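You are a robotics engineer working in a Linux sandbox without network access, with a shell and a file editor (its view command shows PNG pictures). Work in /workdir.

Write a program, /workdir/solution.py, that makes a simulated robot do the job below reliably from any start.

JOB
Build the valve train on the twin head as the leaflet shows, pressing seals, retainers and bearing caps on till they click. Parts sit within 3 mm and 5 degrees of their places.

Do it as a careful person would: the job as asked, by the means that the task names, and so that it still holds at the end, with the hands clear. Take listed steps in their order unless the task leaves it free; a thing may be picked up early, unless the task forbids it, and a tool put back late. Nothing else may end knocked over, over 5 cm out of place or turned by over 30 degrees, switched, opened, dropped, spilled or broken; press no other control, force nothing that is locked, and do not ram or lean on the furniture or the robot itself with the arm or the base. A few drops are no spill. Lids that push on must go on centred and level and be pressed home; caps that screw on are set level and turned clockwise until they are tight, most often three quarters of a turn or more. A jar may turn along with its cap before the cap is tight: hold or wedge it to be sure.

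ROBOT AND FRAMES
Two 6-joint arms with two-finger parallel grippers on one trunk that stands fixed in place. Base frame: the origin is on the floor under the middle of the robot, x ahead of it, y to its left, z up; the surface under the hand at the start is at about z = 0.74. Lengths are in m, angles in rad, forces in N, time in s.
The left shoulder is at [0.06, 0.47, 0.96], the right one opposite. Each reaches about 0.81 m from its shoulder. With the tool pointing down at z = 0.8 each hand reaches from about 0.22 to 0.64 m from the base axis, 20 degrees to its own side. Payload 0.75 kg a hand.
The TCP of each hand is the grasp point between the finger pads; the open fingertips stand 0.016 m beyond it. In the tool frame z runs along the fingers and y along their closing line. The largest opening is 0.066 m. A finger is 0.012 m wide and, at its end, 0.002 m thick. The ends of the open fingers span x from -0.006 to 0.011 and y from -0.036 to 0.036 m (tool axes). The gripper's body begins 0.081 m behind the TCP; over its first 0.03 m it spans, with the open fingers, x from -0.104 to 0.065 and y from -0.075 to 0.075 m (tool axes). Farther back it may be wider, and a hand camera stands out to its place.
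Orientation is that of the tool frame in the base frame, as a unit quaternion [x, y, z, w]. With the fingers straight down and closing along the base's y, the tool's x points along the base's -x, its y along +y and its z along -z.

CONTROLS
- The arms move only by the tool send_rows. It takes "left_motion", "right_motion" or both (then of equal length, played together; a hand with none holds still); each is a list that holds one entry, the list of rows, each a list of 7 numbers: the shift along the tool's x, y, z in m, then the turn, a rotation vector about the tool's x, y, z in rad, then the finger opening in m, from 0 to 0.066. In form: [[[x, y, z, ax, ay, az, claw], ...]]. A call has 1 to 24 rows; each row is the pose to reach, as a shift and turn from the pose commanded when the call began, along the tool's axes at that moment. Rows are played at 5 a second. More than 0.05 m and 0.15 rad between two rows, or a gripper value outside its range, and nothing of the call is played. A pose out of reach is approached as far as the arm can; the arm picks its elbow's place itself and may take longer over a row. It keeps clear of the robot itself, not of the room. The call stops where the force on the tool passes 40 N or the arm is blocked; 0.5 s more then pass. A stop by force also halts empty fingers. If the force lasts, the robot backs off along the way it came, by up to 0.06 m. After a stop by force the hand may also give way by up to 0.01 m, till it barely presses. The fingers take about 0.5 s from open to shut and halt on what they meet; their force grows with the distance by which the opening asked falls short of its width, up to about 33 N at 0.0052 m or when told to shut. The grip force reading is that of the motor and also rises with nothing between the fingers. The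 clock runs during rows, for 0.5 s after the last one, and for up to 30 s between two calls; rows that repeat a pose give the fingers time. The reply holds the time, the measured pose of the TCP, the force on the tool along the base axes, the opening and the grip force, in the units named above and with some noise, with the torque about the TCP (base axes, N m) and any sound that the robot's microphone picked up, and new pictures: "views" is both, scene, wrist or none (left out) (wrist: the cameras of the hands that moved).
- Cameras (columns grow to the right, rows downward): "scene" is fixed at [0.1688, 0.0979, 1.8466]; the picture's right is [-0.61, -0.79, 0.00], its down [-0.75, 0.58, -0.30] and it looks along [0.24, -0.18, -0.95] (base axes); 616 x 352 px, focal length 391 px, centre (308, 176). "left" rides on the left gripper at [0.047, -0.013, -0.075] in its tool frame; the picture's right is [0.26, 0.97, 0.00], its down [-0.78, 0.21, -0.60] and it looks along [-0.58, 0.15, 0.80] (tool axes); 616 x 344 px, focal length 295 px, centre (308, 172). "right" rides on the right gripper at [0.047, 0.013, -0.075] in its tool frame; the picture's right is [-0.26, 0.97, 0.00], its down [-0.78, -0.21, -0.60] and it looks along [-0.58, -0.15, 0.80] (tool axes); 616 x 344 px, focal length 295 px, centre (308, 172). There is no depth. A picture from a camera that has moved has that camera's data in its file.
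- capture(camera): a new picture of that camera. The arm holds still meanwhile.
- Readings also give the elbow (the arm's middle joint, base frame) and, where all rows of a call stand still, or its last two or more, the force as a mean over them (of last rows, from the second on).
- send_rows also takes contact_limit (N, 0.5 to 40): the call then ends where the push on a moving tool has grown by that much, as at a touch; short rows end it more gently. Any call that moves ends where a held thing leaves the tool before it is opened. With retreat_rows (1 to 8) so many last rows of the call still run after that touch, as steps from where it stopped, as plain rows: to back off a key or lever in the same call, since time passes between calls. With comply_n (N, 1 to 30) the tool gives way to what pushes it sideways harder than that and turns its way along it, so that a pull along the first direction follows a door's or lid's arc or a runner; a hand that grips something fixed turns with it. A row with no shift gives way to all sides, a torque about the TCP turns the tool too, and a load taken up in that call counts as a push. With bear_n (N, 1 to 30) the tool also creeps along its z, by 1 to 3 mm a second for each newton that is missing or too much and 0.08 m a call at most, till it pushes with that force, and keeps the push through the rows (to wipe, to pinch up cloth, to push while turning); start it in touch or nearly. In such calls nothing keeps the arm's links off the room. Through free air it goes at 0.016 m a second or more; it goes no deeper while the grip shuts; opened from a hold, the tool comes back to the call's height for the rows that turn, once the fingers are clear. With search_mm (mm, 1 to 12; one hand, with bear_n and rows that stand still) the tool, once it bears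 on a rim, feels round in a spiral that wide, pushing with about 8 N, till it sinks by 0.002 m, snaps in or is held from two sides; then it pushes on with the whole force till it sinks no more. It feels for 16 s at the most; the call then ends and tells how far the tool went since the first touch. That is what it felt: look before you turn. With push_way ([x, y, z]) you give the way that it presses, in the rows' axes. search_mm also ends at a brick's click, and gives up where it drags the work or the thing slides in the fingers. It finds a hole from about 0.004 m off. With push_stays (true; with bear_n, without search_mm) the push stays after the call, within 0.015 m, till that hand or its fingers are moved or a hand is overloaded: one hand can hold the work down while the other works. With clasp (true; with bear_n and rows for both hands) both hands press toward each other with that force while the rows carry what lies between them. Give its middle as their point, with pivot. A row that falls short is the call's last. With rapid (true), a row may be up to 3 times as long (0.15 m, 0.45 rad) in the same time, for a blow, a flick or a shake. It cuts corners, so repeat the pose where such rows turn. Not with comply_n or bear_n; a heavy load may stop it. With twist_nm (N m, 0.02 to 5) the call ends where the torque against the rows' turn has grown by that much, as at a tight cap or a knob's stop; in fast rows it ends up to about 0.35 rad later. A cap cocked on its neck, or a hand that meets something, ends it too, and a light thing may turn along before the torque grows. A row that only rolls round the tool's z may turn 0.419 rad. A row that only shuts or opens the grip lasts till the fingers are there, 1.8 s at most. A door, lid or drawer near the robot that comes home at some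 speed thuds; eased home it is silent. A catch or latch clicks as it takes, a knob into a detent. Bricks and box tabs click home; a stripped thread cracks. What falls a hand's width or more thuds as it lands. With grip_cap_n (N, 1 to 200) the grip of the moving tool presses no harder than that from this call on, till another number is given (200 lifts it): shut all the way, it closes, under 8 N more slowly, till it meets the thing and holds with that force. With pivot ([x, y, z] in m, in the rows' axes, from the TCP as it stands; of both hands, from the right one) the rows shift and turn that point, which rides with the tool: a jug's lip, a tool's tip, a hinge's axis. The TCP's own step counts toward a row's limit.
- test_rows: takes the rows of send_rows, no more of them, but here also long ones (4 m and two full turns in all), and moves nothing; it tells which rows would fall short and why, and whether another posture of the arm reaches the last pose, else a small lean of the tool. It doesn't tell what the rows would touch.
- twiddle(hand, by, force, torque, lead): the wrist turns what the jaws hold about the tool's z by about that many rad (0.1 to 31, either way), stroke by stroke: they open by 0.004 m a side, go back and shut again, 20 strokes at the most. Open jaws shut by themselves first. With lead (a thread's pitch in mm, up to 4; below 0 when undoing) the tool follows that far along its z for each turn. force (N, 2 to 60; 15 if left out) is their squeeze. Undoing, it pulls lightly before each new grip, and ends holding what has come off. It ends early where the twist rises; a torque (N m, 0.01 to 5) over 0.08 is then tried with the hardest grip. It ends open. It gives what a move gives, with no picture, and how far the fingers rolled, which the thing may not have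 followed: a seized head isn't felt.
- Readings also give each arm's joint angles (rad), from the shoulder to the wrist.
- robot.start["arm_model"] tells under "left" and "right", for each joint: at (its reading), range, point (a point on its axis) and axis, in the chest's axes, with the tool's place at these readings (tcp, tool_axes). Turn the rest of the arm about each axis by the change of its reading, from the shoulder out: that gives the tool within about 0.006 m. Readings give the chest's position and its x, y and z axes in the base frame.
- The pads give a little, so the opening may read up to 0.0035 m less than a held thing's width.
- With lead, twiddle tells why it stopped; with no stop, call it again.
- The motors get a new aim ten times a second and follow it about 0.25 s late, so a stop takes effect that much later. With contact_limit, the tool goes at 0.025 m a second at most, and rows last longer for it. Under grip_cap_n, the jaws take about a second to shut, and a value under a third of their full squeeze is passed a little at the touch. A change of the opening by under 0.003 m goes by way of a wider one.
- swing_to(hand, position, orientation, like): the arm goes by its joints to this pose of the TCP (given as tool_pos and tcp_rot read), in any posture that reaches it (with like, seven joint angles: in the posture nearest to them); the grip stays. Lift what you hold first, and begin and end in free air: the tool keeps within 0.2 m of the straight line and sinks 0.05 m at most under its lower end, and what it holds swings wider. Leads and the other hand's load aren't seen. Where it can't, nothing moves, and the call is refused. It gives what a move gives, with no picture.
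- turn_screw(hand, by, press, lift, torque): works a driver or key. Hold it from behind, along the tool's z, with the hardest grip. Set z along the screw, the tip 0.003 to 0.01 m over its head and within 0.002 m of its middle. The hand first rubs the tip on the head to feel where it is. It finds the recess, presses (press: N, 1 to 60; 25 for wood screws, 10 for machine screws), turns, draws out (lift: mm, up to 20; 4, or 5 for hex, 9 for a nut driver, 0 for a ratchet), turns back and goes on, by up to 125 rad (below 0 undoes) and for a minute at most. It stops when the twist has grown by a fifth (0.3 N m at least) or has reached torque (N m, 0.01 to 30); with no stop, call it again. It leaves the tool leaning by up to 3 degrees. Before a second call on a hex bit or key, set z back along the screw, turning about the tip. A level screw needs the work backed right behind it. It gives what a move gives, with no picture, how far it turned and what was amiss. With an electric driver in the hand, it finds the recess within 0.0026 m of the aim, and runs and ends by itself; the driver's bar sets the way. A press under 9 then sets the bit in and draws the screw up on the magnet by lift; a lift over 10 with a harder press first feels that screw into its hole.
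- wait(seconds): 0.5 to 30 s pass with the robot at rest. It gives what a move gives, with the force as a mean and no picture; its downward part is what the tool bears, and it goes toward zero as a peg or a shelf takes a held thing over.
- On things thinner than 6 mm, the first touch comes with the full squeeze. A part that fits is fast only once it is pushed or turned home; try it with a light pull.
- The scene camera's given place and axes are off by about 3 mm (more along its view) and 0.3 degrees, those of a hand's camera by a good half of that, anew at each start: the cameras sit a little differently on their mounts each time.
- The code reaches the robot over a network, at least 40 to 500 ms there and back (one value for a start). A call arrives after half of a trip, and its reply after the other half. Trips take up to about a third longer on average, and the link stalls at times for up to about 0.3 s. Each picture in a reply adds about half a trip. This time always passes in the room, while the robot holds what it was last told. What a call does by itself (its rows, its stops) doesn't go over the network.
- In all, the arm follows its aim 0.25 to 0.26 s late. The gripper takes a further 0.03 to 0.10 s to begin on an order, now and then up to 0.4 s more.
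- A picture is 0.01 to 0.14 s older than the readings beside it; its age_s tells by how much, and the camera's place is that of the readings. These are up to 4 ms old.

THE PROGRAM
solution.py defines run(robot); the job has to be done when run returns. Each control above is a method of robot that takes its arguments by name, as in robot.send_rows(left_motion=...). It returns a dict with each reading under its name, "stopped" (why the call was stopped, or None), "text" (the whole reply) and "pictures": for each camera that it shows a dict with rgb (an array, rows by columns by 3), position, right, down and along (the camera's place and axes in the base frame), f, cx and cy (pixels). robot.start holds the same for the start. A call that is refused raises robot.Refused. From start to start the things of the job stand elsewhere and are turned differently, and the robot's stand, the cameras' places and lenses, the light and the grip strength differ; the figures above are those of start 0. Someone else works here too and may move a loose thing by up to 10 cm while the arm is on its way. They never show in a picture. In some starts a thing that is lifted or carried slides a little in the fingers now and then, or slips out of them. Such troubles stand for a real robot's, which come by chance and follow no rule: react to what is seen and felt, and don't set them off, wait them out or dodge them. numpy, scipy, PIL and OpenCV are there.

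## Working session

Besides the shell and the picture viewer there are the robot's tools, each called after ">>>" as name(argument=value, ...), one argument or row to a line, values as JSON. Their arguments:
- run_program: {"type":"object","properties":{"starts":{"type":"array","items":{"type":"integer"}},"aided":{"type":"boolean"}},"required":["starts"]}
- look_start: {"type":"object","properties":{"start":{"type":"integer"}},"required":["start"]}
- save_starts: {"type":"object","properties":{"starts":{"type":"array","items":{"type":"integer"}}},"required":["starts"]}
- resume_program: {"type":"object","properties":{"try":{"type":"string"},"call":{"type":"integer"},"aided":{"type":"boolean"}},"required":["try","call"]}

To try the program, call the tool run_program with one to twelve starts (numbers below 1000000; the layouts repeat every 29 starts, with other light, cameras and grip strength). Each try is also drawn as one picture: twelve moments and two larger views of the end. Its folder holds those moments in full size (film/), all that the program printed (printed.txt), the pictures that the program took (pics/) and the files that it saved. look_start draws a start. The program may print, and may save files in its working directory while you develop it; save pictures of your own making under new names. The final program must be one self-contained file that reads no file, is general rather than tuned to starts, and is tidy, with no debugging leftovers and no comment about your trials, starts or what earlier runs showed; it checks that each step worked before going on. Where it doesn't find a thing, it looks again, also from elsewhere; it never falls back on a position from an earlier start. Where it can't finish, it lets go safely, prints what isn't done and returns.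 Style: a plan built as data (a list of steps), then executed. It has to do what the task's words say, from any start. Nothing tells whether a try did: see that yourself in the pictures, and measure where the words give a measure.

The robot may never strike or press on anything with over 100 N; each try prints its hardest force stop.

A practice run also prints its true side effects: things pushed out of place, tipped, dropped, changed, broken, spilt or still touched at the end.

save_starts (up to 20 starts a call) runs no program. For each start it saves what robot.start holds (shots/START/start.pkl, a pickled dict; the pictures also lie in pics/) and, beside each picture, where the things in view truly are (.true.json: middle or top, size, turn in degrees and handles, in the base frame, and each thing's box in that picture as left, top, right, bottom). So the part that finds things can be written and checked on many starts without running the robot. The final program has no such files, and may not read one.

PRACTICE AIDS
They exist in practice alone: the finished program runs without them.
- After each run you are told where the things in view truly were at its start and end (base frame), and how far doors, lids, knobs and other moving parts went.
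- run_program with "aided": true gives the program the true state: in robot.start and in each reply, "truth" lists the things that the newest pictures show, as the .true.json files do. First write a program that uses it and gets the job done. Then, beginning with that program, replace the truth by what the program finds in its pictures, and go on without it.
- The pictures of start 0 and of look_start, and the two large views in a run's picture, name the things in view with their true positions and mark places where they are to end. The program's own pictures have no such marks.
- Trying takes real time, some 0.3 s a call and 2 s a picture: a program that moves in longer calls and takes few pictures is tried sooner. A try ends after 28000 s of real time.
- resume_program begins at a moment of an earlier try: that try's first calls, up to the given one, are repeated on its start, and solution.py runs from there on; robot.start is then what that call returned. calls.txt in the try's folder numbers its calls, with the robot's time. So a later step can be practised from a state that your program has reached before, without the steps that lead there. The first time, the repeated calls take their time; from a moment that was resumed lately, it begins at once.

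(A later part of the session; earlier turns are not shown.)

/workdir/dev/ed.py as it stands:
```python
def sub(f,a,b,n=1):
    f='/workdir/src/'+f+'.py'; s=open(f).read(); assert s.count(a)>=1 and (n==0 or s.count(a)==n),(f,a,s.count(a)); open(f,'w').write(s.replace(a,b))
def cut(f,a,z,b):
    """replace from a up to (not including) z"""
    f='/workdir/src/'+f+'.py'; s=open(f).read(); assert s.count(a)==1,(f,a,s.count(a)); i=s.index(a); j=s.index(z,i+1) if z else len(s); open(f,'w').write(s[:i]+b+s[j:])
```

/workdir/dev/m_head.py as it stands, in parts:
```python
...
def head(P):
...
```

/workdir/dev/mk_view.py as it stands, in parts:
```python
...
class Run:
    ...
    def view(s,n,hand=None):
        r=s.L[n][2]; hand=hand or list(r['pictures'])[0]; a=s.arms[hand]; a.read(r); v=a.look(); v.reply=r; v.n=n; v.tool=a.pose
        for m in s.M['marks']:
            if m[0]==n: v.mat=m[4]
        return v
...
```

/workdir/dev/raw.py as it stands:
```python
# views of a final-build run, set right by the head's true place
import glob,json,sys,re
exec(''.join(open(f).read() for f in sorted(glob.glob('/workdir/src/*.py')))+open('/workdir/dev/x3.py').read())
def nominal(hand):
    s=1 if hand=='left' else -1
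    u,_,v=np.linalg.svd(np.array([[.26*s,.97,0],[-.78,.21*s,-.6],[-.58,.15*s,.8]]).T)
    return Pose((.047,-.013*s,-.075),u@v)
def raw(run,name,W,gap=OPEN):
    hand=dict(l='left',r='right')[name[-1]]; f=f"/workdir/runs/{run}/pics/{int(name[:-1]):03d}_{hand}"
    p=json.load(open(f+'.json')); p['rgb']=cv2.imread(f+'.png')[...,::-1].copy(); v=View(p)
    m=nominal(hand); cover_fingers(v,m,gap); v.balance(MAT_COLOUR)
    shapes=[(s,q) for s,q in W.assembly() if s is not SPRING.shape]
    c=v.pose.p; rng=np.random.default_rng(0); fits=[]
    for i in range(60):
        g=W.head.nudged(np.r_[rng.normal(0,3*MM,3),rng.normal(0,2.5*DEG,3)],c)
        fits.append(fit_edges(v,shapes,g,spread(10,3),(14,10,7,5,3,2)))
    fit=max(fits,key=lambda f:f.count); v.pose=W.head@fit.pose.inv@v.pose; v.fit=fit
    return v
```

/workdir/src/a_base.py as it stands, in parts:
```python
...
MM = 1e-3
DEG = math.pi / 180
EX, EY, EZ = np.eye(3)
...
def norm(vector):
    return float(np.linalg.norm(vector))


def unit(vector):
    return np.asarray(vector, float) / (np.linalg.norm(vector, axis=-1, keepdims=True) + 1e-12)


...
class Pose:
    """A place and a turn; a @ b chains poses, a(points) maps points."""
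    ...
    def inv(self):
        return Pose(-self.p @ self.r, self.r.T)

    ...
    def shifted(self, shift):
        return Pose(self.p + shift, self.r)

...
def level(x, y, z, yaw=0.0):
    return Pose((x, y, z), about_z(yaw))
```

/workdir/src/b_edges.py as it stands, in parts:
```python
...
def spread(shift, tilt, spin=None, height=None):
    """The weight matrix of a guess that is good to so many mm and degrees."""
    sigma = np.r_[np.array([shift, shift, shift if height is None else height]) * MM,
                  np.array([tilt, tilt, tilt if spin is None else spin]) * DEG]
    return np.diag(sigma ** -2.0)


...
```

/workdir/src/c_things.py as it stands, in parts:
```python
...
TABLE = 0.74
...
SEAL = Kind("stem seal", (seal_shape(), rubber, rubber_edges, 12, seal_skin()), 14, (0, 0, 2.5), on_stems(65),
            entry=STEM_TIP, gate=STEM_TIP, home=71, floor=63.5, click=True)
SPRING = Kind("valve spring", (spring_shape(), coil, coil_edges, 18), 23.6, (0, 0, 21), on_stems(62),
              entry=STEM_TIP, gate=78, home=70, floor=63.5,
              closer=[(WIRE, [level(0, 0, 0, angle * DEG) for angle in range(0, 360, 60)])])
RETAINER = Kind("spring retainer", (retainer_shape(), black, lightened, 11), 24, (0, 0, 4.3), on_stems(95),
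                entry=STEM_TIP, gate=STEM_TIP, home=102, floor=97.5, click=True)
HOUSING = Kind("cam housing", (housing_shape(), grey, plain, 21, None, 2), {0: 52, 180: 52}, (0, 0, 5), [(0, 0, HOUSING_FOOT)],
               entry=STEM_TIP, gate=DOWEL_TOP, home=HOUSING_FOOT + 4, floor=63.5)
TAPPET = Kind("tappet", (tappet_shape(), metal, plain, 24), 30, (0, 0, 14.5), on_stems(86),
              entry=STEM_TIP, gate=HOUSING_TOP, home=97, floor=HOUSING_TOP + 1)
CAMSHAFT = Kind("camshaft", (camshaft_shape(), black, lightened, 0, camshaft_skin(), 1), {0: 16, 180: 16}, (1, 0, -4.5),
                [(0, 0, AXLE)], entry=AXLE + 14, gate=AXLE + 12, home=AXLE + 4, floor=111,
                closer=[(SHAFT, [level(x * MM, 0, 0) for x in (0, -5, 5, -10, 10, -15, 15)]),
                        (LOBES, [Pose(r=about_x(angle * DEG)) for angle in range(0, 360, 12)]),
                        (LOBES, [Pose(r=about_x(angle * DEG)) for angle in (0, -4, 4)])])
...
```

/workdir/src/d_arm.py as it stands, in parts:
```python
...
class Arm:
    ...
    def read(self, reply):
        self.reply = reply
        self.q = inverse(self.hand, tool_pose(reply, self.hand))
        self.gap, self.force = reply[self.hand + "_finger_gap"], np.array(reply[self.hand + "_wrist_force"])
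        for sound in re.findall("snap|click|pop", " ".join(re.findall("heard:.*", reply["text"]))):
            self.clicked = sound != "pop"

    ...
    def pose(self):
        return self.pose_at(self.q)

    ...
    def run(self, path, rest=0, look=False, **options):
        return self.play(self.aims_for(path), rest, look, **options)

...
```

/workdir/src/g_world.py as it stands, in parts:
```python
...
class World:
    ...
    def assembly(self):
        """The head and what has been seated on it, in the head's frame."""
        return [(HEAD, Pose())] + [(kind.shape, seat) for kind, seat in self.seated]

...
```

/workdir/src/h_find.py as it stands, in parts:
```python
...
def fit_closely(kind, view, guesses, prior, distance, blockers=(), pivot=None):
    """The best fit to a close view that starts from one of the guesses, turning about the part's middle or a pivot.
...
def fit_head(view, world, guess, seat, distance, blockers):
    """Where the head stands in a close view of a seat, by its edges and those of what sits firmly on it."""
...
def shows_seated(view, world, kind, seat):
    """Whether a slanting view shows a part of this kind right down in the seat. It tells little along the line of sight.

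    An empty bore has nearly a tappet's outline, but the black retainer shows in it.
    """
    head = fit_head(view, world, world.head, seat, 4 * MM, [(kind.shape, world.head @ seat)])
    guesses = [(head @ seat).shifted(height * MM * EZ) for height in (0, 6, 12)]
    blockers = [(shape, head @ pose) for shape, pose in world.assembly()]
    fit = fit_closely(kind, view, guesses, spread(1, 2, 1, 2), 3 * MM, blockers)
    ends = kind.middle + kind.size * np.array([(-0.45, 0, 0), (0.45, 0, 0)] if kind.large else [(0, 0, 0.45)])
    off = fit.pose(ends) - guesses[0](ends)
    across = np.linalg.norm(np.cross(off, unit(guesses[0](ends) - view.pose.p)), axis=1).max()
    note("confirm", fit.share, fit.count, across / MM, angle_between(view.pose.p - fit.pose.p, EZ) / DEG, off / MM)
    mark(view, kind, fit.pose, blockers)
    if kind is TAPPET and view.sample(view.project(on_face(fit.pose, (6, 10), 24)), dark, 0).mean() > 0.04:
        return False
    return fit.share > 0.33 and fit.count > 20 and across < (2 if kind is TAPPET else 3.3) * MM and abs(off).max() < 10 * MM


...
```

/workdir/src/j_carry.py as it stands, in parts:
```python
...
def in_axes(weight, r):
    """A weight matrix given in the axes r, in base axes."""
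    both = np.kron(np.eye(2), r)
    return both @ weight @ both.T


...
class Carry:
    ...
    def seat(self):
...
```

```bash
cd /workdir; export OMP_NUM_THREADS=1; cat > dev/t_collar.py <<'E'
exec(open('/workdir/dev/t_ph.py').read().split("if __name__")[0])
exec('def nominal'+open('/workdir/dev/raw.py').read().split('def nominal')[1])
import json,os
def test(v,W,kind,seat,h):
    guesses=[(h@seat).shifted(z*MM*EZ) for z in (0,6,12)]; bl=[(s,h@p) for s,p in W.assembly()]; out=[]
    ends=kind.middle+kind.size*np.array([(-0.45,0,0),(0.45,0,0)])
    for prior in (spread(1,2,1,2),in_axes(np.diag(np.r_[np.array([2,.1,3])*MM,np.array([2,2,.05])*DEG]**-2.),h.r)):
        fit=fit_closely(kind,v,guesses,prior,3*MM,bl)
        off=fit.pose(ends)-guesses[0](ends); across=np.linalg.norm(np.cross(off,unit(guesses[0](ends)-v.pose.p)),axis=1).max()
        o=off@h.r/MM; out+=[fit.share,across/MM,o[0,0],o[0,1],o[1,1],o[0,2],o[1,2]]
    return np.array(out)
def one(run):
    R=Run(run); out=[]; lines=open(f'/workdir/runs/{run}/notes.txt').read(); M=R.M['marks']
    for i,m in enumerate(M):
        n=m[0]; name=m[5][0][0]
        if name!='CAMSHAFT' or not re.search(r'\[%d \d+s\] confirm'%n,lines) or M[i-1][5][0][0]!='HEAD' or M[i-1][0]!=n: continue
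        kind=globals()[name]; v=R.view(n,m[1]); h=Pose(*M[i-1][5][0][1:]); W=World(); W.head=h
        for a,q,r in m[6][1:]:
            k=globals()[a]; W.seated.append((k,min(k.seats,key=lambda s:norm((h@s).p-q))))
        e=h.inv(v.pose.p)-kind.seats[0].p
        out.append((run[:3]+run[9:],n,np.round(e/MM),test(v,W,kind,kind.seats[0],h)))
    return out
def neg(n):
    W=World(); W.head=level(.425,0,TABLE,-math.pi/2); W.seated=[(k,s) for k in (SEAL,SPRING,RETAINER,HOUSING,TAPPET) for s in k.seats]
    v=raw('024_start124',n,W); seat=CAMSHAFT.seats[0]
    h=fit_head(v,W,W.head,seat,4*MM,[(CAMSHAFT.shape,W.head@seat)])
    return [('NEG',n,np.round((h.inv(v.pose.p)-seat.p)/MM),test(v,W,CAMSHAFT,seat,h))]
def job(a): return one(a) if 'start' in a else neg(a)
if __name__=='__main__':
    runs=[r.split('/')[-1] for r in sorted(glob.glob('/workdir/runs/022_start*')+glob.glob('/workdir/runs/021_start*')+glob.glob('/workdir/runs/020_start*'))]
    with Pool(2) as P:
        for o in P.imap(job,['533r','535l','537r','542r']+runs):
            for d in o: print(*d[:3],' '.join('%5.1f'%x if i%7 else '| %.2f'%x for i,x in enumerate(d[3])))
E
time python dev/t_collar.py
```

```text
NEG 533r [123. -90. 168.] | 0.63   5.8   5.8  -0.8  -2.7   1.5  12.6 | 0.59   5.7   5.4  -0.6  -1.7   1.6  10.9
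NEG 535l [-147.   21.  165.] | 0.67   8.7   3.9   0.4  -0.3   2.3   7.9 | 0.68   8.7   3.9   0.4  -0.2   2.3   7.9
NEG 537r [  81. -131.  166.] | 0.63   7.3   4.5  -0.2  -1.5  -0.1   9.9 | 0.63   7.3   4.6  -0.2  -1.2  -0.1   9.5
NEG 542r [124. -89. 167.] | 0.42   3.1  -1.7   2.1   4.6  -2.1  -2.7 | 0.58   5.8   5.6  -0.7  -1.8   1.7  11.2
02018 492 [-44.  22. 234.] | 0.59   1.0  -0.7  -0.7  -0.7   0.2   0.2 | 0.60   1.0  -0.7  -0.6  -0.7   0.4   0.1
02019 458 [ 59. -17. 236.] | 0.60   1.4   0.9   0.4  -0.0  -0.1   2.4 | 0.61   1.4   1.0   0.4   0.0  -0.0   2.2
02020 574 [  68. -115.  206.] | 0.58   1.3   0.8  -1.1  -1.2   1.3   2.2 | 0.58   1.2   0.9  -0.9  -1.1   0.9   1.9
02020 576 [-118.    7.  206.] | 0.65   0.7   0.1  -0.8  -0.4  -0.6  -0.2 | 0.66   0.8   0.0  -0.8  -0.3  -0.4  -0.2
02022 516 [ 62. -22. 233.] | 0.59   0.9   0.4  -0.1  -0.6   1.1   2.1 | 0.59   0.9   0.4  -0.1  -0.6   1.1   2.2
02022 518 [-46.  15. 232.] | 0.59   0.5   0.1  -0.1  -0.3   1.1   0.6 | 0.60   0.5   0.1  -0.0  -0.3   1.1   0.5
02024 492 [ 42.  45. 237.] | 0.63   0.6   0.5  -0.1  -0.5   0.5  -0.2 | 0.64   0.8   0.6  -0.1  -0.2   0.5   0.7
02024 495 [  42. -187.  154.] | 0.65   0.8   0.5  -0.3   0.2  -0.6  -0.5 | 0.64   0.9   0.5  -0.1  -0.0  -0.7  -0.4
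02024 497 [104. -81. 206.] | 0.61   1.7   1.6  -0.9  -1.8   1.6   3.4 | 0.59   1.6   1.5  -0.9  -1.1   1.9   2.1
02024 501 [ 42.  46. 238.] | 0.61   0.7   0.6  -0.1  -0.7   0.7  -0.7 | 0.62   0.9   0.6  -0.2  -0.3   0.3   0.8
02024 504 [  45. -188.  152.] | 0.66   0.9   0.6  -0.1  -0.6  -0.6   0.1 | 0.64   0.8   0.5  -0.1  -0.0  -0.6  -0.3
02025 530 [ 63.   1. 237.] | 0.54   1.7   0.9  -0.8  -1.0   0.2   2.2 | 0.54   1.7   1.0  -0.8  -1.0   0.4   2.0
02026 489 [ 58. -21. 237.] | 0.55   1.2   0.8  -0.4  -0.5  -0.2   2.1 | 0.55   1.2   0.8  -0.4  -0.5  -0.6   2.1
02027 526 [ 43.  44. 237.] | 0.56   0.6   0.8  -0.0  -0.6   0.0  -0.9 | 0.55   0.7   0.7  -0.0  -0.3   0.5  -0.2
02033 509 [ 62. -22. 235.] | 0.57   1.0  -0.2  -0.9  -0.9   0.6   2.3 | 0.58   1.0  -0.2  -0.9  -0.9   0.7   2.1
02035 514 [ 45.  41. 241.] | 0.56   1.8  -1.0  -0.5  -0.7   0.2  -3.0 | 0.57   1.3  -0.9  -0.2  -0.4   0.9  -1.8
02043 511 [ 43.  42. 237.] | 0.57   0.6   0.2   0.0  -0.8   1.4  -2.4 | 0.57   0.4   0.3  -0.0  -0.5   1.1  -1.0
02043 514 [  45. -186.  148.] | 0.55   0.6   0.1  -0.0   0.3  -0.7   0.2 | 0.55   0.6   0.1  -0.0   0.1  -0.7   0.3
02044 489 [ 108. -155.  152.] | 0.54   1.7   1.7  -0.4  -2.9  -0.3   2.7 | 0.49   1.6   1.6  -0.4  -0.8  -0.3   1.0
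02044 491 [-178.   39.  151.] | 0.57   0.5  -0.5   0.5   0.5   1.1   0.6 | 0.59   0.7   0.9   0.1   0.3  -0.5  -0.1
02044 493 [189.  37. 149.] | 0.60   1.6   4.0   0.5   1.3   1.7   4.0 | 0.60   1.6   4.0   0.3   1.3   1.8   4.0
02044 499 [ 110. -156.  152.] | 0.58   1.7   1.7  -0.8  -2.5  -0.4   2.3 | 0.53   1.5   1.5  -0.6  -0.7  -0.2   0.7
02044 501 [-173.   40.  150.] | 0.57   0.9  -1.3   0.9   0.4   2.2  -0.3 | 0.59   0.7  -0.4   0.5   0.3   1.0  -0.5
02044 503 [191.  35. 153.] | 0.63   1.8   3.9   0.6   1.1   1.6   3.5 | 0.62   1.7   3.9   0.4   1.2   1.5   3.6
02119 655 [  82. -128.  165.] | 0.65   4.1  -0.1  -0.5  -2.1   5.3   1.9 | 0.65   4.2  -0.1  -0.7  -1.5   5.5   1.3
02119 657 [-145.  -41.  165.] | 0.54   0.7  -2.3  -2.0  -1.1   9.8   1.9 | 0.51   1.6  -0.1  -0.7  -0.7   5.7   1.3
02120 557 [126. -89. 166.] | 0.60   0.7   0.8  -0.7  -2.3   0.6   3.3 | 0.54   1.0   0.3  -1.1  -1.0   1.2   1.0
02122 517 [  82. -129.  166.] | 0.58   0.5  -0.2  -0.5  -1.7  -0.1   1.6 | 0.57   0.5  -0.1  -0.6  -1.0   0.2   0.8
02126 505 [  79. -129.  166.] | 0.53   1.7   1.3  -0.7  -1.9  -0.2   2.1 | 0.51   1.7   1.4  -0.5  -1.3  -0.2   1.4
02127 565 [  81. -126.  169.] | 0.53   1.6   1.2  -0.8  -2.0   0.4   2.3 | 0.52   1.5   1.3  -0.7  -1.2   0.5   1.3
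02130 523 [  83. -125.  168.] | 0.62   1.5   1.1  -0.2  -2.1  -0.3   2.1 | 0.61   1.4   1.1  -0.6  -1.3   0.2   1.2
02134 529 [  83. -127.  161.] | 0.54   0.6   0.3  -0.5  -1.3   0.0   1.2 | 0.53   0.6   0.4  -0.7  -0.8   0.3   0.6
02219 534 [  80. -126.  166.] | 0.65   1.6  -0.5  -0.9  -2.3   1.7   2.2 | 0.62   1.7  -0.4  -0.9  -1.6   1.9   1.4
02220 572 [121. -91. 168.] | 0.58   0.7   0.9  -0.8  -2.4   0.8   3.7 | 0.53   0.6   0.7  -0.8  -1.5   1.0   2.3
02244 452 [  81. -127.  168.] | 0.51   0.5   0.0  -0.5  -2.0  -0.1   2.1 | 0.52   0.4   0.1  -0.5  -1.1   0.1   1.0
02258 538 [  80. -127.  169.] | 0.57   0.7  -0.0  -0.8  -1.8   0.5   2.0 | 0.55   0.5   0.0  -0.6  -1.2   0.5   1.3
02260 514 [  81. -128.  166.] | 0.60   1.5   1.0  -0.2  -2.2  -0.5   2.2 | 0.59   1.4   1.1  -0.6  -1.3   0.1   1.1
02263 460 [  80. -127.  169.] | 0.61   1.5   1.1  -0.4  -2.1  -0.2   2.0 | 0.60   1.4   1.1  -0.7  -1.3   0.1   1.1
02265 516 [  81. -129.  165.] | 0.61   0.6  -0.4  -0.2  -1.8  -0.7   1.5 | 0.59   0.6  -0.4  -0.5  -1.1  -0.2   0.7
02266 452 [  84. -128.  165.] | 0.64   6.2   3.2  -0.5  -1.5   0.3   9.8 | 0.62   6.2   3.2  -0.4  -1.0   0.3   9.3
02266 454 [-149.   21.  166.] | 0.73   8.3   2.2  -0.5  -0.2   1.0   8.5 | 0.73   8.3   2.1  -0.4  -0.2   1.1   8.5
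02266 456 [149.  26. 168.] | 0.73   1.4   2.8   0.2   0.1   0.6  10.1 | 0.73   1.4   2.8   0.1   0.1   0.6  10.0
02266 461 [  83. -129.  165.] | 0.65   6.3   3.1  -0.5  -1.5   0.6   9.9 | 0.64   6.3   3.2  -0.5  -1.1   0.7   9.4
02266 463 [-149.   21.  165.] | 0.72   8.4   3.3  -0.5  -0.4   0.2   8.0 | 0.72   8.4   3.2  -0.5  -0.3   0.2   8.0
02266 465 [149.  25. 168.] | 0.69   1.3   3.1   0.2   0.3   0.9  10.8 | 0.69   1.3   2.9   0.2   0.3   0.9  10.6
02266 484 [  82. -127.  166.] | 0.58   1.2   0.8  -0.6  -2.0   0.1   2.0 | 0.58   1.1   0.8  -0.7  -1.2   0.2   1.2
02268 559 [  81. -126.  166.] | 0.53   0.6  -0.4  -0.4  -1.7  -0.0   1.6 | 0.53   0.7  -0.2  -0.7  -0.9   0.5   0.6
02269 583 [  81. -128.  165.] | 0.58   1.3   0.9  -0.6  -2.1   0.0   2.0 | 0.57   1.2   1.0  -0.7  -1.3   0.2   1.1
02270 558 [  82. -126.  167.] | 0.59   0.8   0.1  -0.9  -1.7   0.9   1.5 | 0.58   0.7   0.1  -0.9  -1.1   0.9   0.8
02272 452 [  83. -125.  166.] | 0.60   1.5   1.1  -0.7  -2.1   0.4   2.2 | 0.58   1.4   1.1  -0.8  -1.3   0.6   1.2
real	1m56.959s
user	3m37.616s
sys	0m6.925s
```

```bash
cd /workdir; grep -n -A42 "== camshaft" runs/022_start66/notes.txt | cut -c1-170 | head -110
```

```text
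511:[431 690s] == camshaft right cost 0.64 tilt 13.0 0.23(391,-285,30|1) to [  0.    0.  123.7]
512-[431 690s] travel left 0.0 16 38.0
513-[432 695s] travel right 0.0 12 38.0
514-[433 698s] spot 0.23(391,-285,30|1) -> 0.58(394,-283,32|0)
515-[433 698s] travel right 0.0 27 38.0
516-[435 708s] spot 0.23(391,-285,30|1) -> 0.70(393,-283,32|1)
517-[435 708s] change [ 1.3  2.7  1.2 -1.6  0.2 -0.9]
518-[435 708s] travel right 0.0 27 38.0
519-[437 718s] mouth 0.72 240.48 0.34 [ 0.8  0.3 -0.9  0.3 -0.  -0.2]
520-[438 721s] mouth 0.72 355.4 0.37 [ 0.2  0.4 -0.6  0.2 -0.   0.1]
521-[440 724s] at [-0.8 -0.9 -0.7] [-2.1 -0.8  1.8]
522-[441 726s] shut 15.6 [-1.1 -1.7 -0.6]
523-[442 728s] travel right 0.95 11 3.0
524-[443 731s] hold 0.72 249.65 [-0.6  0.1  0.5  0.  -0.6  0.1]
525-[443 731s] head 0.85 176.88 [ 0.7  0.1  0.3 -0.2  0.4  0.1]
526-[444 733s] hold 0.73 253.03 [ 0.1 -0.  -0.1  0.   0.   0. ]
527-[444 733s] head 0.81 248.51 [-0.5 -1.7  0.4  0.2 -0.2  0.1]
528-[444 733s] centre 13.55 [-1.7 -1.1] 2.08
529-[445 735s] centre 15.35 [0.7 1.1] 1.6
530-[446 737s] centre 13.89 [0.4 0.4] 0.53
531-[446 737s] centre 13.89 [0.4 0.4] 0.53
532-[447 738s] lower 9.39 [-0.4 -1.   4. ] [ 2.8  2.7 -1.3]
533-[448 739s] lower -0.51 [ 0.5 -0.7  3.2] [ 2.5  1.5 11.8]
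534-[448 739s] release 3.17 -1.5 -4.12 4.12
535-[451 742s] travel right 0.0 7 8.07
536-[452 745s] head 0.76 678.22 [ 0.1 -1.2 -0.  -0.2 -0.3 -0.1]
537-[452 745s] confirm 0.64 414.39 6.21 43.32 [[-0.5 -3.1  0.3] [-1.6 -2.9  9.8]]
538-[452 745s] travel right 0.0 14 38.0
539-[453 750s] travel left 0.0 17 38.0
540-[454 754s] head 0.64 512.35 [ 1.4 -0.2 -0.3 -0.   0.3  0.1]
541-[454 754s] confirm 0.73 409.57 8.28 43.44 [[-0.5 -2.2  1. ] [-0.2 -2.   8.5]]
542-[454 754s] travel left 0.0 17 38.0
543-[455 760s] travel right 0.0 17 38.0
544-[456 764s] head 0.69 539.56 [ 0.   0.  -1.7  0.3  0.1 -0. ]
545-[456 764s] confirm 0.73 372.98 1.41 42.67 [[ 0.1 -2.8  0.6] [ 0.1 -2.7 10.1]]
546-[456 764s] ASTRAY it is not home in its seat
547-[456 764s] travel right 0.0 14 38.0
548-[457 770s] spot 0.70(418,-10,124|0) -> 0.53(418,-13,126|1)
549-[457 770s] travel right 0.0 25 38.0
550-[459 780s] spot 0.70(418,-10,124|0) -> 0.49(418,-13,126|1)
551-[459 780s] travel right 0.0 4 38.0
552-[460 785s] spot 0.70(418,-10,124|0) -> 0.49(418,-13,126|1)
553-[460 785s] travel right 0.0 4 38.0
--
564:[465 811s] == camshaft right cost 2.79 tilt 13.0 0.49(418,-13,126|1) to [  0.    0.  123.7]
565-[465 811s] travel right 0.0 14 38.0
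566-[466 816s] spot 0.49(418,-13,126|1) -> 0.61(417,-14,129|2)
567-[466 816s] travel right 0.0 25 38.0
568-[468 826s] spot 0.49(418,-13,126|1) -> 0.54(418,-14,129|3)
569-[468 826s] change [ 0.2 -1.3  2.4 -2.   0.  -0. ]
570-[468 826s] travel right 0.0 10 38.0
571-[469 834s] mouth 0.69 249.08 0.42 [ 0.5  2.4 -0.9  0.6  0.   0.2]
572-[470 837s] mouth 0.69 313.87 0.4 [-0.2  0.2 -0.1 -0.3  0.   0. ]
573-[472 840s] at [-0.2 -0.4  1. ] [0.7 0.4 2.5]
574-[473 842s] shut 15.6 [-0.   0.3  2.3]
575-[474 843s] travel right 0.0 1 3.0
576-[475 844s] hold 0.69 242.22 [ 0.1  0.1 -0.3  0.  -0.2  0.1]
577-[475 844s] head 0.75 172.82 [ 0.   2.  -3.   0.1  0.9 -0. ]
578-[476 846s] hold 0.69 241.88 [ 0.   0.  -0.1 -0.  -0.  -0. ]
579-[476 846s] head 0.72 172.42 [ 0.2 -2.4  1.1  0.4 -0.6  0. ]
580-[476 846s] centre 14.26 [-2.6  2. ] 3.53
581-[477 848s] centre 14.27 [-0.3 -0. ] 0.38
582-[477 848s] centre 14.27 [-0.3 -0. ] 0.38
583-[477 848s] centre 14.27 [-0.3 -0. ] 0.38
584-[478 850s] lower 9.77 [-0.6 -0.7  9.1] [ 4.2  4.5 -4.2]
585-[479 851s] lower 4.57 [-0.5 -0.8  1.6] [ 0.2 -0.1  1.9]
586-[480 852s] lower -1.5 [-0.   0.3  1.6] [ 0.7  2.5 11.1]
587-[480 852s] release 1.61 -1.5 0.83 -0.83
588-[483 855s] travel right 0.0 7 9.92
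589-[484 858s] head 0.76 668.25 [ 0.2 -1.1 -0.6 -0.3 -0.3 -0. ]
590-[484 858s] confirm 0.58 380.24 1.18 42.35 [[-0.6 -0.8  0.1] [-2.  -0.8  2. ]]
591-[484 858s] == bearing cap right cost 0.24 tilt 4.0 0.71(512,-212,9|1) to [ 98.2   0.  123.7]
592-[484 858s] travel right 0.91 9 4.8
593-[485 862s] spot 0.71(512,-212,9|1) -> 0.86(512,-212,9|1)
594-[485 862s] change [ 0.2  0.5 -0.4 -0.  -0.3  0.4]
595-[486 864s] mouth 0.86 196.55 0.69 [ 0.6  0.2 -0.2 -0.3 -0.2 -0.2]
596-[488 866s] at [-0.5  0.2 -0.8] [-5.  -2.6  2.7]
597-[489 867s] shut 51.2 [-1.6 -0.7 -0.9]
598-[490 869s] travel right 0.95 14 3.0
599-[491 872s] hold 0.76 147.48 [-1.  -0.1  0.   0.8 -0.3  0.3]
600-[491 872s] head 0.67 411.39 [-0.5  0.2  0.1 -0.3 -0.1  0. ]
601-[492 874s] hold 0.68 132.5 [ 0.1  0.1 -0.1  0.   0.  -0.1]
602-[492 874s] head 0.67 417.5 [-0.1  0.1  0.3  0.  -0.  -0.1]
603-[492 874s] centre 19.35 [1.2 1. ] 1.61
604-[493 876s] centre 18.0 [ 1.2 -0.1] 1.21
605-[494 877s] centre 16.82 [0.  0.2] 0.24
606-[494 877s] centre 16.82 [0.  0.2] 0.24
```

```bash
cd /workdir; export OMP_NUM_THREADS=1; python - <<'E'
exec(open('/workdir/dev/ed.py').read())
sub('h_find','''    An empty bore has nearly a tappet's outline, but the black retainer shows in it.
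    """''','''    An empty bore has nearly a tappet's outline, but the black retainer shows in it. A camshaft can't lie aside in its
    saddles, but it may ride on a collar.
    """''')
sub('h_find','''    fit = fit_closely(kind, view, guesses, spread(1, 2, 1, 2), 3 * MM, blockers)
    ends =''','''    prior, deepest = spread(1, 2, 1, 2), 10 * MM
    if kind is CAMSHAFT:
        aside = np.r_[head.r[:, 1], 0, 0, 0] / (0.1 * MM)
        prior, deepest = spread(2, 2, 0.05, 3) + np.outer(aside, aside), 6 * MM
    fit = fit_closely(kind, view, guesses, prior, 3 * MM, blockers)
    ends =''')
sub('h_find','and abs(off).max() < 10 * MM','and abs(off).max() < deepest')
E
sed -n 75,235p src/d_arm.py; sed -n 100,128p src/j_carry.py
```

```text
        self.claw = OPEN
        self.clicked = False
        self.read(robot.start)
        self.aim, self.adrift = self.q, True

    def read(self, reply):
        self.reply = reply
        self.q = inverse(self.hand, tool_pose(reply, self.hand))
        self.gap, self.force = reply[self.hand + "_finger_gap"], np.array(reply[self.hand + "_wrist_force"])
        for sound in re.findall("snap|click|pop", " ".join(re.findall("heard:.*", reply["text"]))):
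            self.clicked = sound != "pop"

    @property
    def pose(self):
        return self.pose_at(self.q)

    def pose_at(self, q):
        return true_pose(self.hand, q, self.errors)

    def joints_for(self, pose):
        q = inverse(self.hand, Pose(pose.p - self.errors[9:12], pose.r @ turn(-self.errors[12:])))
        return q - joint_errors(q - self.errors[:6], self.errors)

    def miss(self, goal, point):
        """How far a point of the tool is from where the goal has it."""
        return goal(point) - self.pose(point)

    def anchor(self):
        """In free air: gives the arm an aim that is known exactly, after the robot chose one of its own."""
        if self.adrift:
            aim = self.q + dead_band(self.q).mean(0)
            pose = forward(self.hand, aim)
            with suppress(self.robot.Refused):
                self.played(aim, self.robot.swing_to(
                    hand=self.hand, position=pose.p.tolist(), orientation=Rotation.from_matrix(pose.r).as_quat().tolist(),
                    like=list(self.reply[self.hand + "_joint angles"])))
                self.adrift = bool(self.reply["stopped"])

    def aims_for(self, path, careful=False):
        """The aims that lead the joints along the path. careful: takes up the friction slowly, as it is now."""
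        aims, last, play = [], self.q, self.aim - self.q
        for q in path:
            low, high = dead_band(q)
            if careful:
                low, high = np.minimum(low, play), np.maximum(high, play)
            play = np.clip(play + (high - low) * (q - last) / TAKE_UP * (0.4 if careful else 1), low, high)
            aims.append(q + play)
            last = q
        return aims

    def paced(self, aims):
        """The aims, with more of them between those that lie too far apart for one row."""
        done, ahead = [self.aim], list(aims)
        while ahead:
            step = forward(self.hand, ahead[0]).step_from(forward(self.hand, done[-1]))
            if norm(step[:3]) > 0.049 or norm(step[3:]) > 0.147:
                ahead.insert(0, (done[-1] + ahead[0]) / 2)
            else:
                done.append(ahead.pop(0))
        return done[1:] or done

    def rows_for(self, aims):
        back = forward(self.hand, self.aim).inv
        steps = [back @ forward(self.hand, aim) for aim in aims]
        return [[[*step.p.tolist(), *turn_of(step.r).tolist(), float(self.claw)] for step in steps]]

    def played(self, aim, reply, own_way=False):
        """Books a call's outcome. Where the robot chose its own way, its aim is guessed from the readings."""
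        self.read(reply)
        if reply["stopped"]:
            self.aim, self.adrift = self.q, True
        elif own_way or "out of reach" in reply["text"]:
            self.aim, self.adrift = self.q + dead_band(self.q)[1], True
        else:
            self.aim = aim

    def play(self, aims, rest=0, look=False, **options):
        """Plays aims, then rests so many rows. Returns why it stopped, if it did."""
        return play_together({self: aims}, rest, look, **options)

    def run(self, path, rest=0, look=False, **options):
        return self.play(self.aims_for(path), rest, look, **options)

    def look(self):
        """The hand camera's picture: that of the last reply, if it has one."""
        if self.hand not in (self.reply.get("pictures") or {}):
            self.play([], look=True)
        view = View(self.reply["pictures"][self.hand])
        view.arm, view.q, view.pose = self, self.q, self.pose @ self.mount
        cover_fingers(view, self.mount, self.gap)
        view.balance(self.mat)
        self.mat = view.mat
        return view

    def grip(self, claw, **options):
        self.claw = min(max(claw, 0), OPEN)
        return self.play([], rest=1, **options)

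    def straight(self, goal, step=0.025):
        """Joint angles along the straight way to the goal."""
        start = self.pose
        way = goal.step_from(start)
        count = math.ceil(max(norm(way[:3]) / step, norm(way[3:]) / 0.1, 0.1))
        return [self.joints_for(start.nudged(way * (i + 1) / count)) for i in range(count)]

    def sweep(self, start, end):
        """Joint angles evenly from start to end, as few as the rows allow."""
        places = [forward(self.hand, start + (end - start) * i / 6) for i in range(7)]
        steps = [b.step_from(a) for a, b in zip(places, places[1:])]
        count = math.ceil(6 * max(max(norm(s[:3]) / 0.042, norm(s[3:]) / 0.13, 0.01) for s in steps))
        return [start + (end - start) * (i + 1) / count for i in range(count)]

    def steer(self, goal, point, slack=SLACK):
        """One careful step of a point of the tool toward the goal. The shoulder, which has much friction, only sinks."""
        miss = (goal @ Pose(point)).step_from(self.pose @ Pose(point)) * (0.8, 0.8, 1, 0.8, 0.8, 0.8)
        levers = jacobian(self.hand, self.q, point) / slack[:, None]
        for shoulder in (0.01, 1e-5):
            ease = np.diag(1 / np.array([0.01, shoulder, 0.01, 0.006, 0.012, 0.015]))
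            step = np.linalg.lstsq(np.vstack([levers, ease]), np.r_[miss / slack, np.zeros(6)], rcond=None)[0]
            if step[1] > 0:
                break
        return self.play(self.aims_for([self.q + step], careful=True), rest=2)

    def settle(self, goal, point):
        """Steers a point of the tool down to the goal. Returns how far it stays above."""
        for _ in range(4):
            miss = self.miss(goal, point)
            if norm(miss[:2]) > 1.3 * MM or miss[2] < -1 * MM:
                self.steer(goal, point)
        return -self.miss(goal, point)[2]

    def push(self, point, depth):
        """Aims so much deeper that a point of the tool presses harder straight down."""
        lever = -jacobian(self.hand, self.q, point)[2]
        return self.play([self.aim + lever * depth / (lever @ lever)])

    def ease(self):
        """Takes back what the arm presses with, without moving it."""
        return self.play([self.q + dead_band(self.q).mean(0)])


def play_together(aims, rest=0, look=False, **options):
    """Plays each arm's aims in the same calls. Returns why they stopped, if they did."""
    ahead = {arm: arm.paced(way) for arm, way in aims.items()}
    ahead = {arm: way + way[-1:] * rest for arm, way in ahead.items()}
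    robot = next(iter(aims)).robot
    while any(ahead.values()):
        ahead = {arm: arm.paced(way) for arm, way in ahead.items()}
        count = min(max(map(len, ahead.values())), 24)
        chunks = {arm: (way + way[-1:] * count)[:count] for arm, way in ahead.items()}
        ahead = {arm: way[count:] for arm, way in ahead.items()}
        rows = {arm.hand + "_motion": arm.rows_for(chunk) for arm, chunk in chunks.items()}
        try:
            reply = robot.send_rows(**rows, **options, **({"views": "wrist"} if look and not any(ahead.values()) else {}))
        except robot.Refused as refusal:
            raise Mishap(f"a move was refused ({refusal})") from refusal
        for arm, chunk in chunks.items():
            arm.played(chunk[-1], reply, "bear_n" in options)
        if reply["stopped"] or "robot's body" in reply["text"]:
            return reply["stopped"] or "the robot is in the way"
    return None
        arm.claw = grip.opening
        arm.run(arm.straight(self.grasp.shifted(rise * EZ)), rest=1, look=True)
        self.sight_source(3 * MM)
        goal = self.grasp
        arm.run(arm.straight(goal.shifted(2.5 * MM * EZ), step=8 * MM))
        if arm.settle(goal, PAD) > 3 * MM:
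            self.fail_grip("the fingers met something on their way down")
        note("at", arm.miss(goal, PAD) / MM, arm.force)
        arm.grip(0)
        note("shut", arm.gap / MM, arm.miss(goal, PAD) / MM)
        if not self.gripping:
            self.world.phantoms += [(kind, part.middle)] * (arm.gap < 5 * MM)
            self.fail_grip("the fingers did not close on it")
        held, pad = arm.pose.inv @ part.pose, grip.tool(PAD)
        across = held.r @ about_z(grip.azimuth) @ EY
        self.held = held.nudged(np.r_[0, -held(pad)[1], 0, turn_of(turn_between(across, EY))], held(pad))
        for _ in range(3):
            if kind.large and burden(arm, arm.pose) > LIFTABLE + 0.01 and not self.world.on_head(part):
                self.haul()
        self.rise()

    def haul(self):
        """Drags a part that lies too far out to be lifted nearer to the shoulder, by a straight way that is free."""
        arm, here, bodies = self.arm, self.arm.pose, self.world.obstacles(without=self.part)
        points, ends = np.vstack([self.load, both_fingers(arm.gap)[::3]]), [here]
        for heading in HEADINGS:
            tools = [here.shifted(about_z(heading) @ EX * way) for way in np.arange(0, 0.25, 0.01)]
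            room = np.minimum(clearance(np.array([tool(points) for tool in tools]), 0, bodies), body_room(arm, tools, bodies))
            free = (room >= min(room[0] - 1 * MM, 8 * MM)) & [strain(arm, tool) < NO_WAY for tool in tools]
```

```bash
cd /workdir; export OMP_NUM_THREADS=1; (time python dev/t6.py > v/t6_after.txt) 2>&1 | grep real; diff <(sed 's/ *[0-9]*s / /' v/t6_before.txt) <(sed 's/ *[0-9]*s / /' v/t6_after.txt) | head -70; grep -c MISS v/t6_before.txt v/t6_after.txt
```

```text
real	5m26.014s
3a4
>   seal 0.84:5 0.84:3 0.82:6 0.81:4 | 0.45?
7c8
<   seal 0.90:6 0.78?[32,-4,75,0] 0.47:2(180/180) 0.38:6(91/90)
---
>   seal 0.90:6 0.78?[32,-4,75,0] 0.47:2(180/180) 0.37:6(91/90)
11d11
<   etainer 0.74:2 0.61:1 0.59:6 MISS[0.344, -0.021, 0.745]0
15,16c15,16
<    spring 0.72:8 0.61:6(89/90) 0.59:7 0.51:9(87/90)
<   etainer 0.56?[60,-1,75,0] 0.56:4 0.53:10 0.48?[72,29,74,2] | 0.35:8(37/43)
---
>    spring 0.74:8 0.61:6(89/90) 0.59:7 0.51:9(87/90)
>   etainer 0.56?[60,-1,75,0] 0.56:4 0.53:10 0.48?[72,29,74,2] | 0.32:9(24/43)
21c21
<   etainer 0.74:3 0.62:2 0.54:5 0.16?[20,-36,75,0] MISS[0.344, -0.021, 0.745]0
---
>   etainer 0.74:3 0.62:2 0.54:5 0.50:3 | 0.16?
29c29
<    spring 0.72:3 0.65:3 0.63:9(86/65) 0.49:3
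---
>    spring 0.72:3 0.66:10(90/65) 0.65:3 0.49:3
33c33
<    spring 0.77:5 0.70:2 0.70:6 0.69:2
---
>    spring 0.77:5 0.70:2 0.70:6 0.69:2 | 0.35?
38c38
<    spring 0.77:1 0.76:3 0.75:2 0.60:5(74/90)
---
>    spring 0.77:1 0.76:3 0.75:2 0.61:5(73/90)
46,47c46,47
<   seal 0.90:3 0.76:4 0.32:6(92/90) 0.29:5(89/90)
<   etainer 0.80:3 0.73:5 0.49:4 0.47:4(32/28)
---
>   seal 0.90:3 0.76:4 0.28:5(89/90) 0.28:6(91/90)
>   etainer 0.80:3 0.73:5 0.50:4 0.47:4(32/28) | 0.29?
56c56
<   etainer 0.82:4 0.71:6 0.51:6(30/25) 0.34:3
---
>   etainer 0.82:4 0.71:6 0.56:5(25/25) 0.34:3
66c66
<    spring 0.75:5 0.74:6 0.60:2(86/90) 0.54:1
---
>    spring 0.75:5 0.74:6 0.59:2(86/90) 0.54:1
v/t6_before.txt:3
v/t6_after.txt:1
```

```bash
cd /workdir; ls; ls src dev old; wc -l src/* solution.py; cat mk.sh; cat dev/hack1.py; diff -r src old/src8
```

```text
dev
mk.sh
mkx.sh
old
pics
runs
shots
solution.py
src
start0
v
dev:
an1.py
an2.py
an3.py
an4.py
an5.py
an6.py
an7.py
an8.py
an9.py
ba0.py
body.txt
crop.py
crops.py
ed.py
ends.py
err0.py
exp1.py
exp2.py
exp3.py
exp4.py
exp5.py
exp6.py
exp7.py
finger.py
finger2.py
finger3.py
fric.py
fric2.py
geo.py
hack1.py
headobs.pkl
jq.py
jq2.py
jq3.py
kin.py
layouts.py
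lf.py
m_body.py
m_head.py
m_head2.py
m_housing.py
m_seal.py
m_small.py
m_spring.py
m_spring2.py
mk_view.py
mont.py
nt.sh
pic.py
pics.py
raw.py
sc.py
st.py
stops.py
survey.py
survey2.py
sv.py
t1.py
t10.py
t2.py
t3.py
t4.py
t5.py
t6.py
t7.py
t8.py
t9.py
t_116.py
t_116b.py
t_bur.py
t_cam.py
t_cam2.py
t_cam3.py
t_collar.py
t_conf.py
t_leaf.py
t_lobe.py
t_lobe2.py
t_neg.py
t_p2.py
t_ph.py
t_ph2.py
t_plan.py
t_roll.py
t_seek.py
tr.py
x2.py
x3.py
xlib.py
zoom.py
zz.py

old:
final_023.py
sol_013.py
src1
src2
src3
src4
src5
src6
src7
src8

src:
a_base.py
b_edges.py
b_hand.py
c_things.py
d_arm.py
e_space.py
f_head.py
g_world.py
h_find.py
i_place.py
j_carry.py
k_plan.py
   119 src/a_base.py
   369 src/b_edges.py
    49 src/b_hand.py
   295 src/c_things.py
   235 src/d_arm.py
   307 src/e_space.py
    82 src/f_head.py
   105 src/g_world.py
   358 src/h_find.py
   207 src/i_place.py
   425 src/j_carry.py
    60 src/k_plan.py
  2568 solution.py
  5179 total
#!/bin/sh
cd /workdir
if [ "$1" = final ]; then cat src/*.py | grep -v '^ *\(note\|mark\)(' > solution.py
else cat src/*.py dev/x3.py $1 > solution.py; echo 'run=spied(run)' >> solution.py; fi
python -c "import solution"; date

import os
START=int(os.getcwd().split('start')[-1]) if 'start' in os.getcwd() else -1
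COCK=-1 if START in (27,19) else 1.5*MM
if START in (19,20):
    NOSES=tuple(n+{19:100,20:-160}[START] for n in NOSES); LOBES.shape=camshaft_shape(True)
diff -r src/h_find.py old/src8/h_find.py
91,95c91,92
< def likeness(looks, view, pose, blockers=()):
<     """How well the view has the thing's colour where the pose puts it, and the shift that would suit better.
< 
<     What stands beside the thing may have the same colour, so the colour tells nothing there.
<     """
---
> def likeness(looks, view, pose):
>     """How well the view has the thing's colour where the pose puts it, and the shift that would suit better."""
107c104
<     if expected.sum() < 4:
---
>     if expected.sum() < 4 or seen.sum() < 1:
109,116c106,107
<     stray, shift = 0, np.zeros(3)
<     if looks.colour in OWN_COLOURS:
<         foot = view.at_height(pixels, pose(looks.corners)[:, 2].min() + 3 * MM)
<         telling = ~hidden(foot, view.pose.p, blockers * looks.round, 1 * MM)
<         stray = seen[telling & ~expected & (looks.shape.front(behind, eye, 12 * MM) >= 0)].sum()
<         if min(expected @ telling.astype(int), seen @ telling) >= 2:
<             centres = [np.average(pixels, 0, telling * weights) for weights in (expected, seen)]
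<             shift = np.diff(view.at_height(centres, middle[2]), axis=0)[0]
---
>     stray = seen[~expected & (looks.shape.front(behind, eye, 12 * MM) >= 0)].sum() if looks.colour in OWN_COLOURS else 0
>     shift = np.diff(view.at_height([pixels[expected].mean(0), seen @ pixels / seen.sum()], middle[2]), axis=0)[0]
183,184c174
<     An empty bore has nearly a tappet's outline, but the black retainer shows in it. A camshaft can't lie aside in its
<     saddles, but it may ride on a collar.
---
>     An empty bore has nearly a tappet's outline, but the black retainer shows in it.
189,193c179
<     prior, deepest = spread(1, 2, 1, 2), 10 * MM
<     if kind is CAMSHAFT:
<         aside = np.r_[head.r[:, 1], 0, 0, 0] / (0.1 * MM)
<         prior, deepest = spread(2, 2, 0.05, 3) + np.outer(aside, aside), 6 * MM
<     fit = fit_closely(kind, view, guesses, prior, 3 * MM, blockers)
---
>     fit = fit_closely(kind, view, guesses, spread(1, 2, 1, 2), 3 * MM, blockers)
201c187
<     return fit.share > 0.33 and fit.count > 20 and across < (2 if kind is TAPPET else 3.3) * MM and abs(off).max() < deepest
---
>     return fit.share > 0.33 and fit.count > 20 and across < (2 if kind is TAPPET else 3.3) * MM and abs(off).max() < 10 * MM
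227,228c213
<         usual = 0.95 if np.ptp(floors) < 8 * MM else 0.75
<         ways += [(resting(looks, x, y, downhill, lean * DEG, floors.min()), 6, usual) for lean in leans]
---
>         ways += [(resting(looks, x, y, downhill, lean * DEG, floors.min()), 6, 0.95) for lean in leans]
265c250
< def credit(looks, view, fit, blockers):
---
> def credit(looks, view, fit):
267c252
<     colour = likeness(looks, view, fit.pose, blockers)[0] / (0.7 if looks.colour is metal else 1)
---
>     colour = likeness(looks, view, fit.pose)[0] / (0.7 if looks.colour is metal else 1)
284c269
<             fitted = fitted.shifted(np.clip(likeness(looks, view, fitted, blockers)[1], -5 * MM, 5 * MM))
---
>             fitted = fitted.shifted(np.clip(likeness(looks, view, fitted)[1], -5 * MM, 5 * MM))
287c272
<         score += weight * credit(looks, view, fit, blockers)
---
>         score += weight * credit(looks, view, fit)
```

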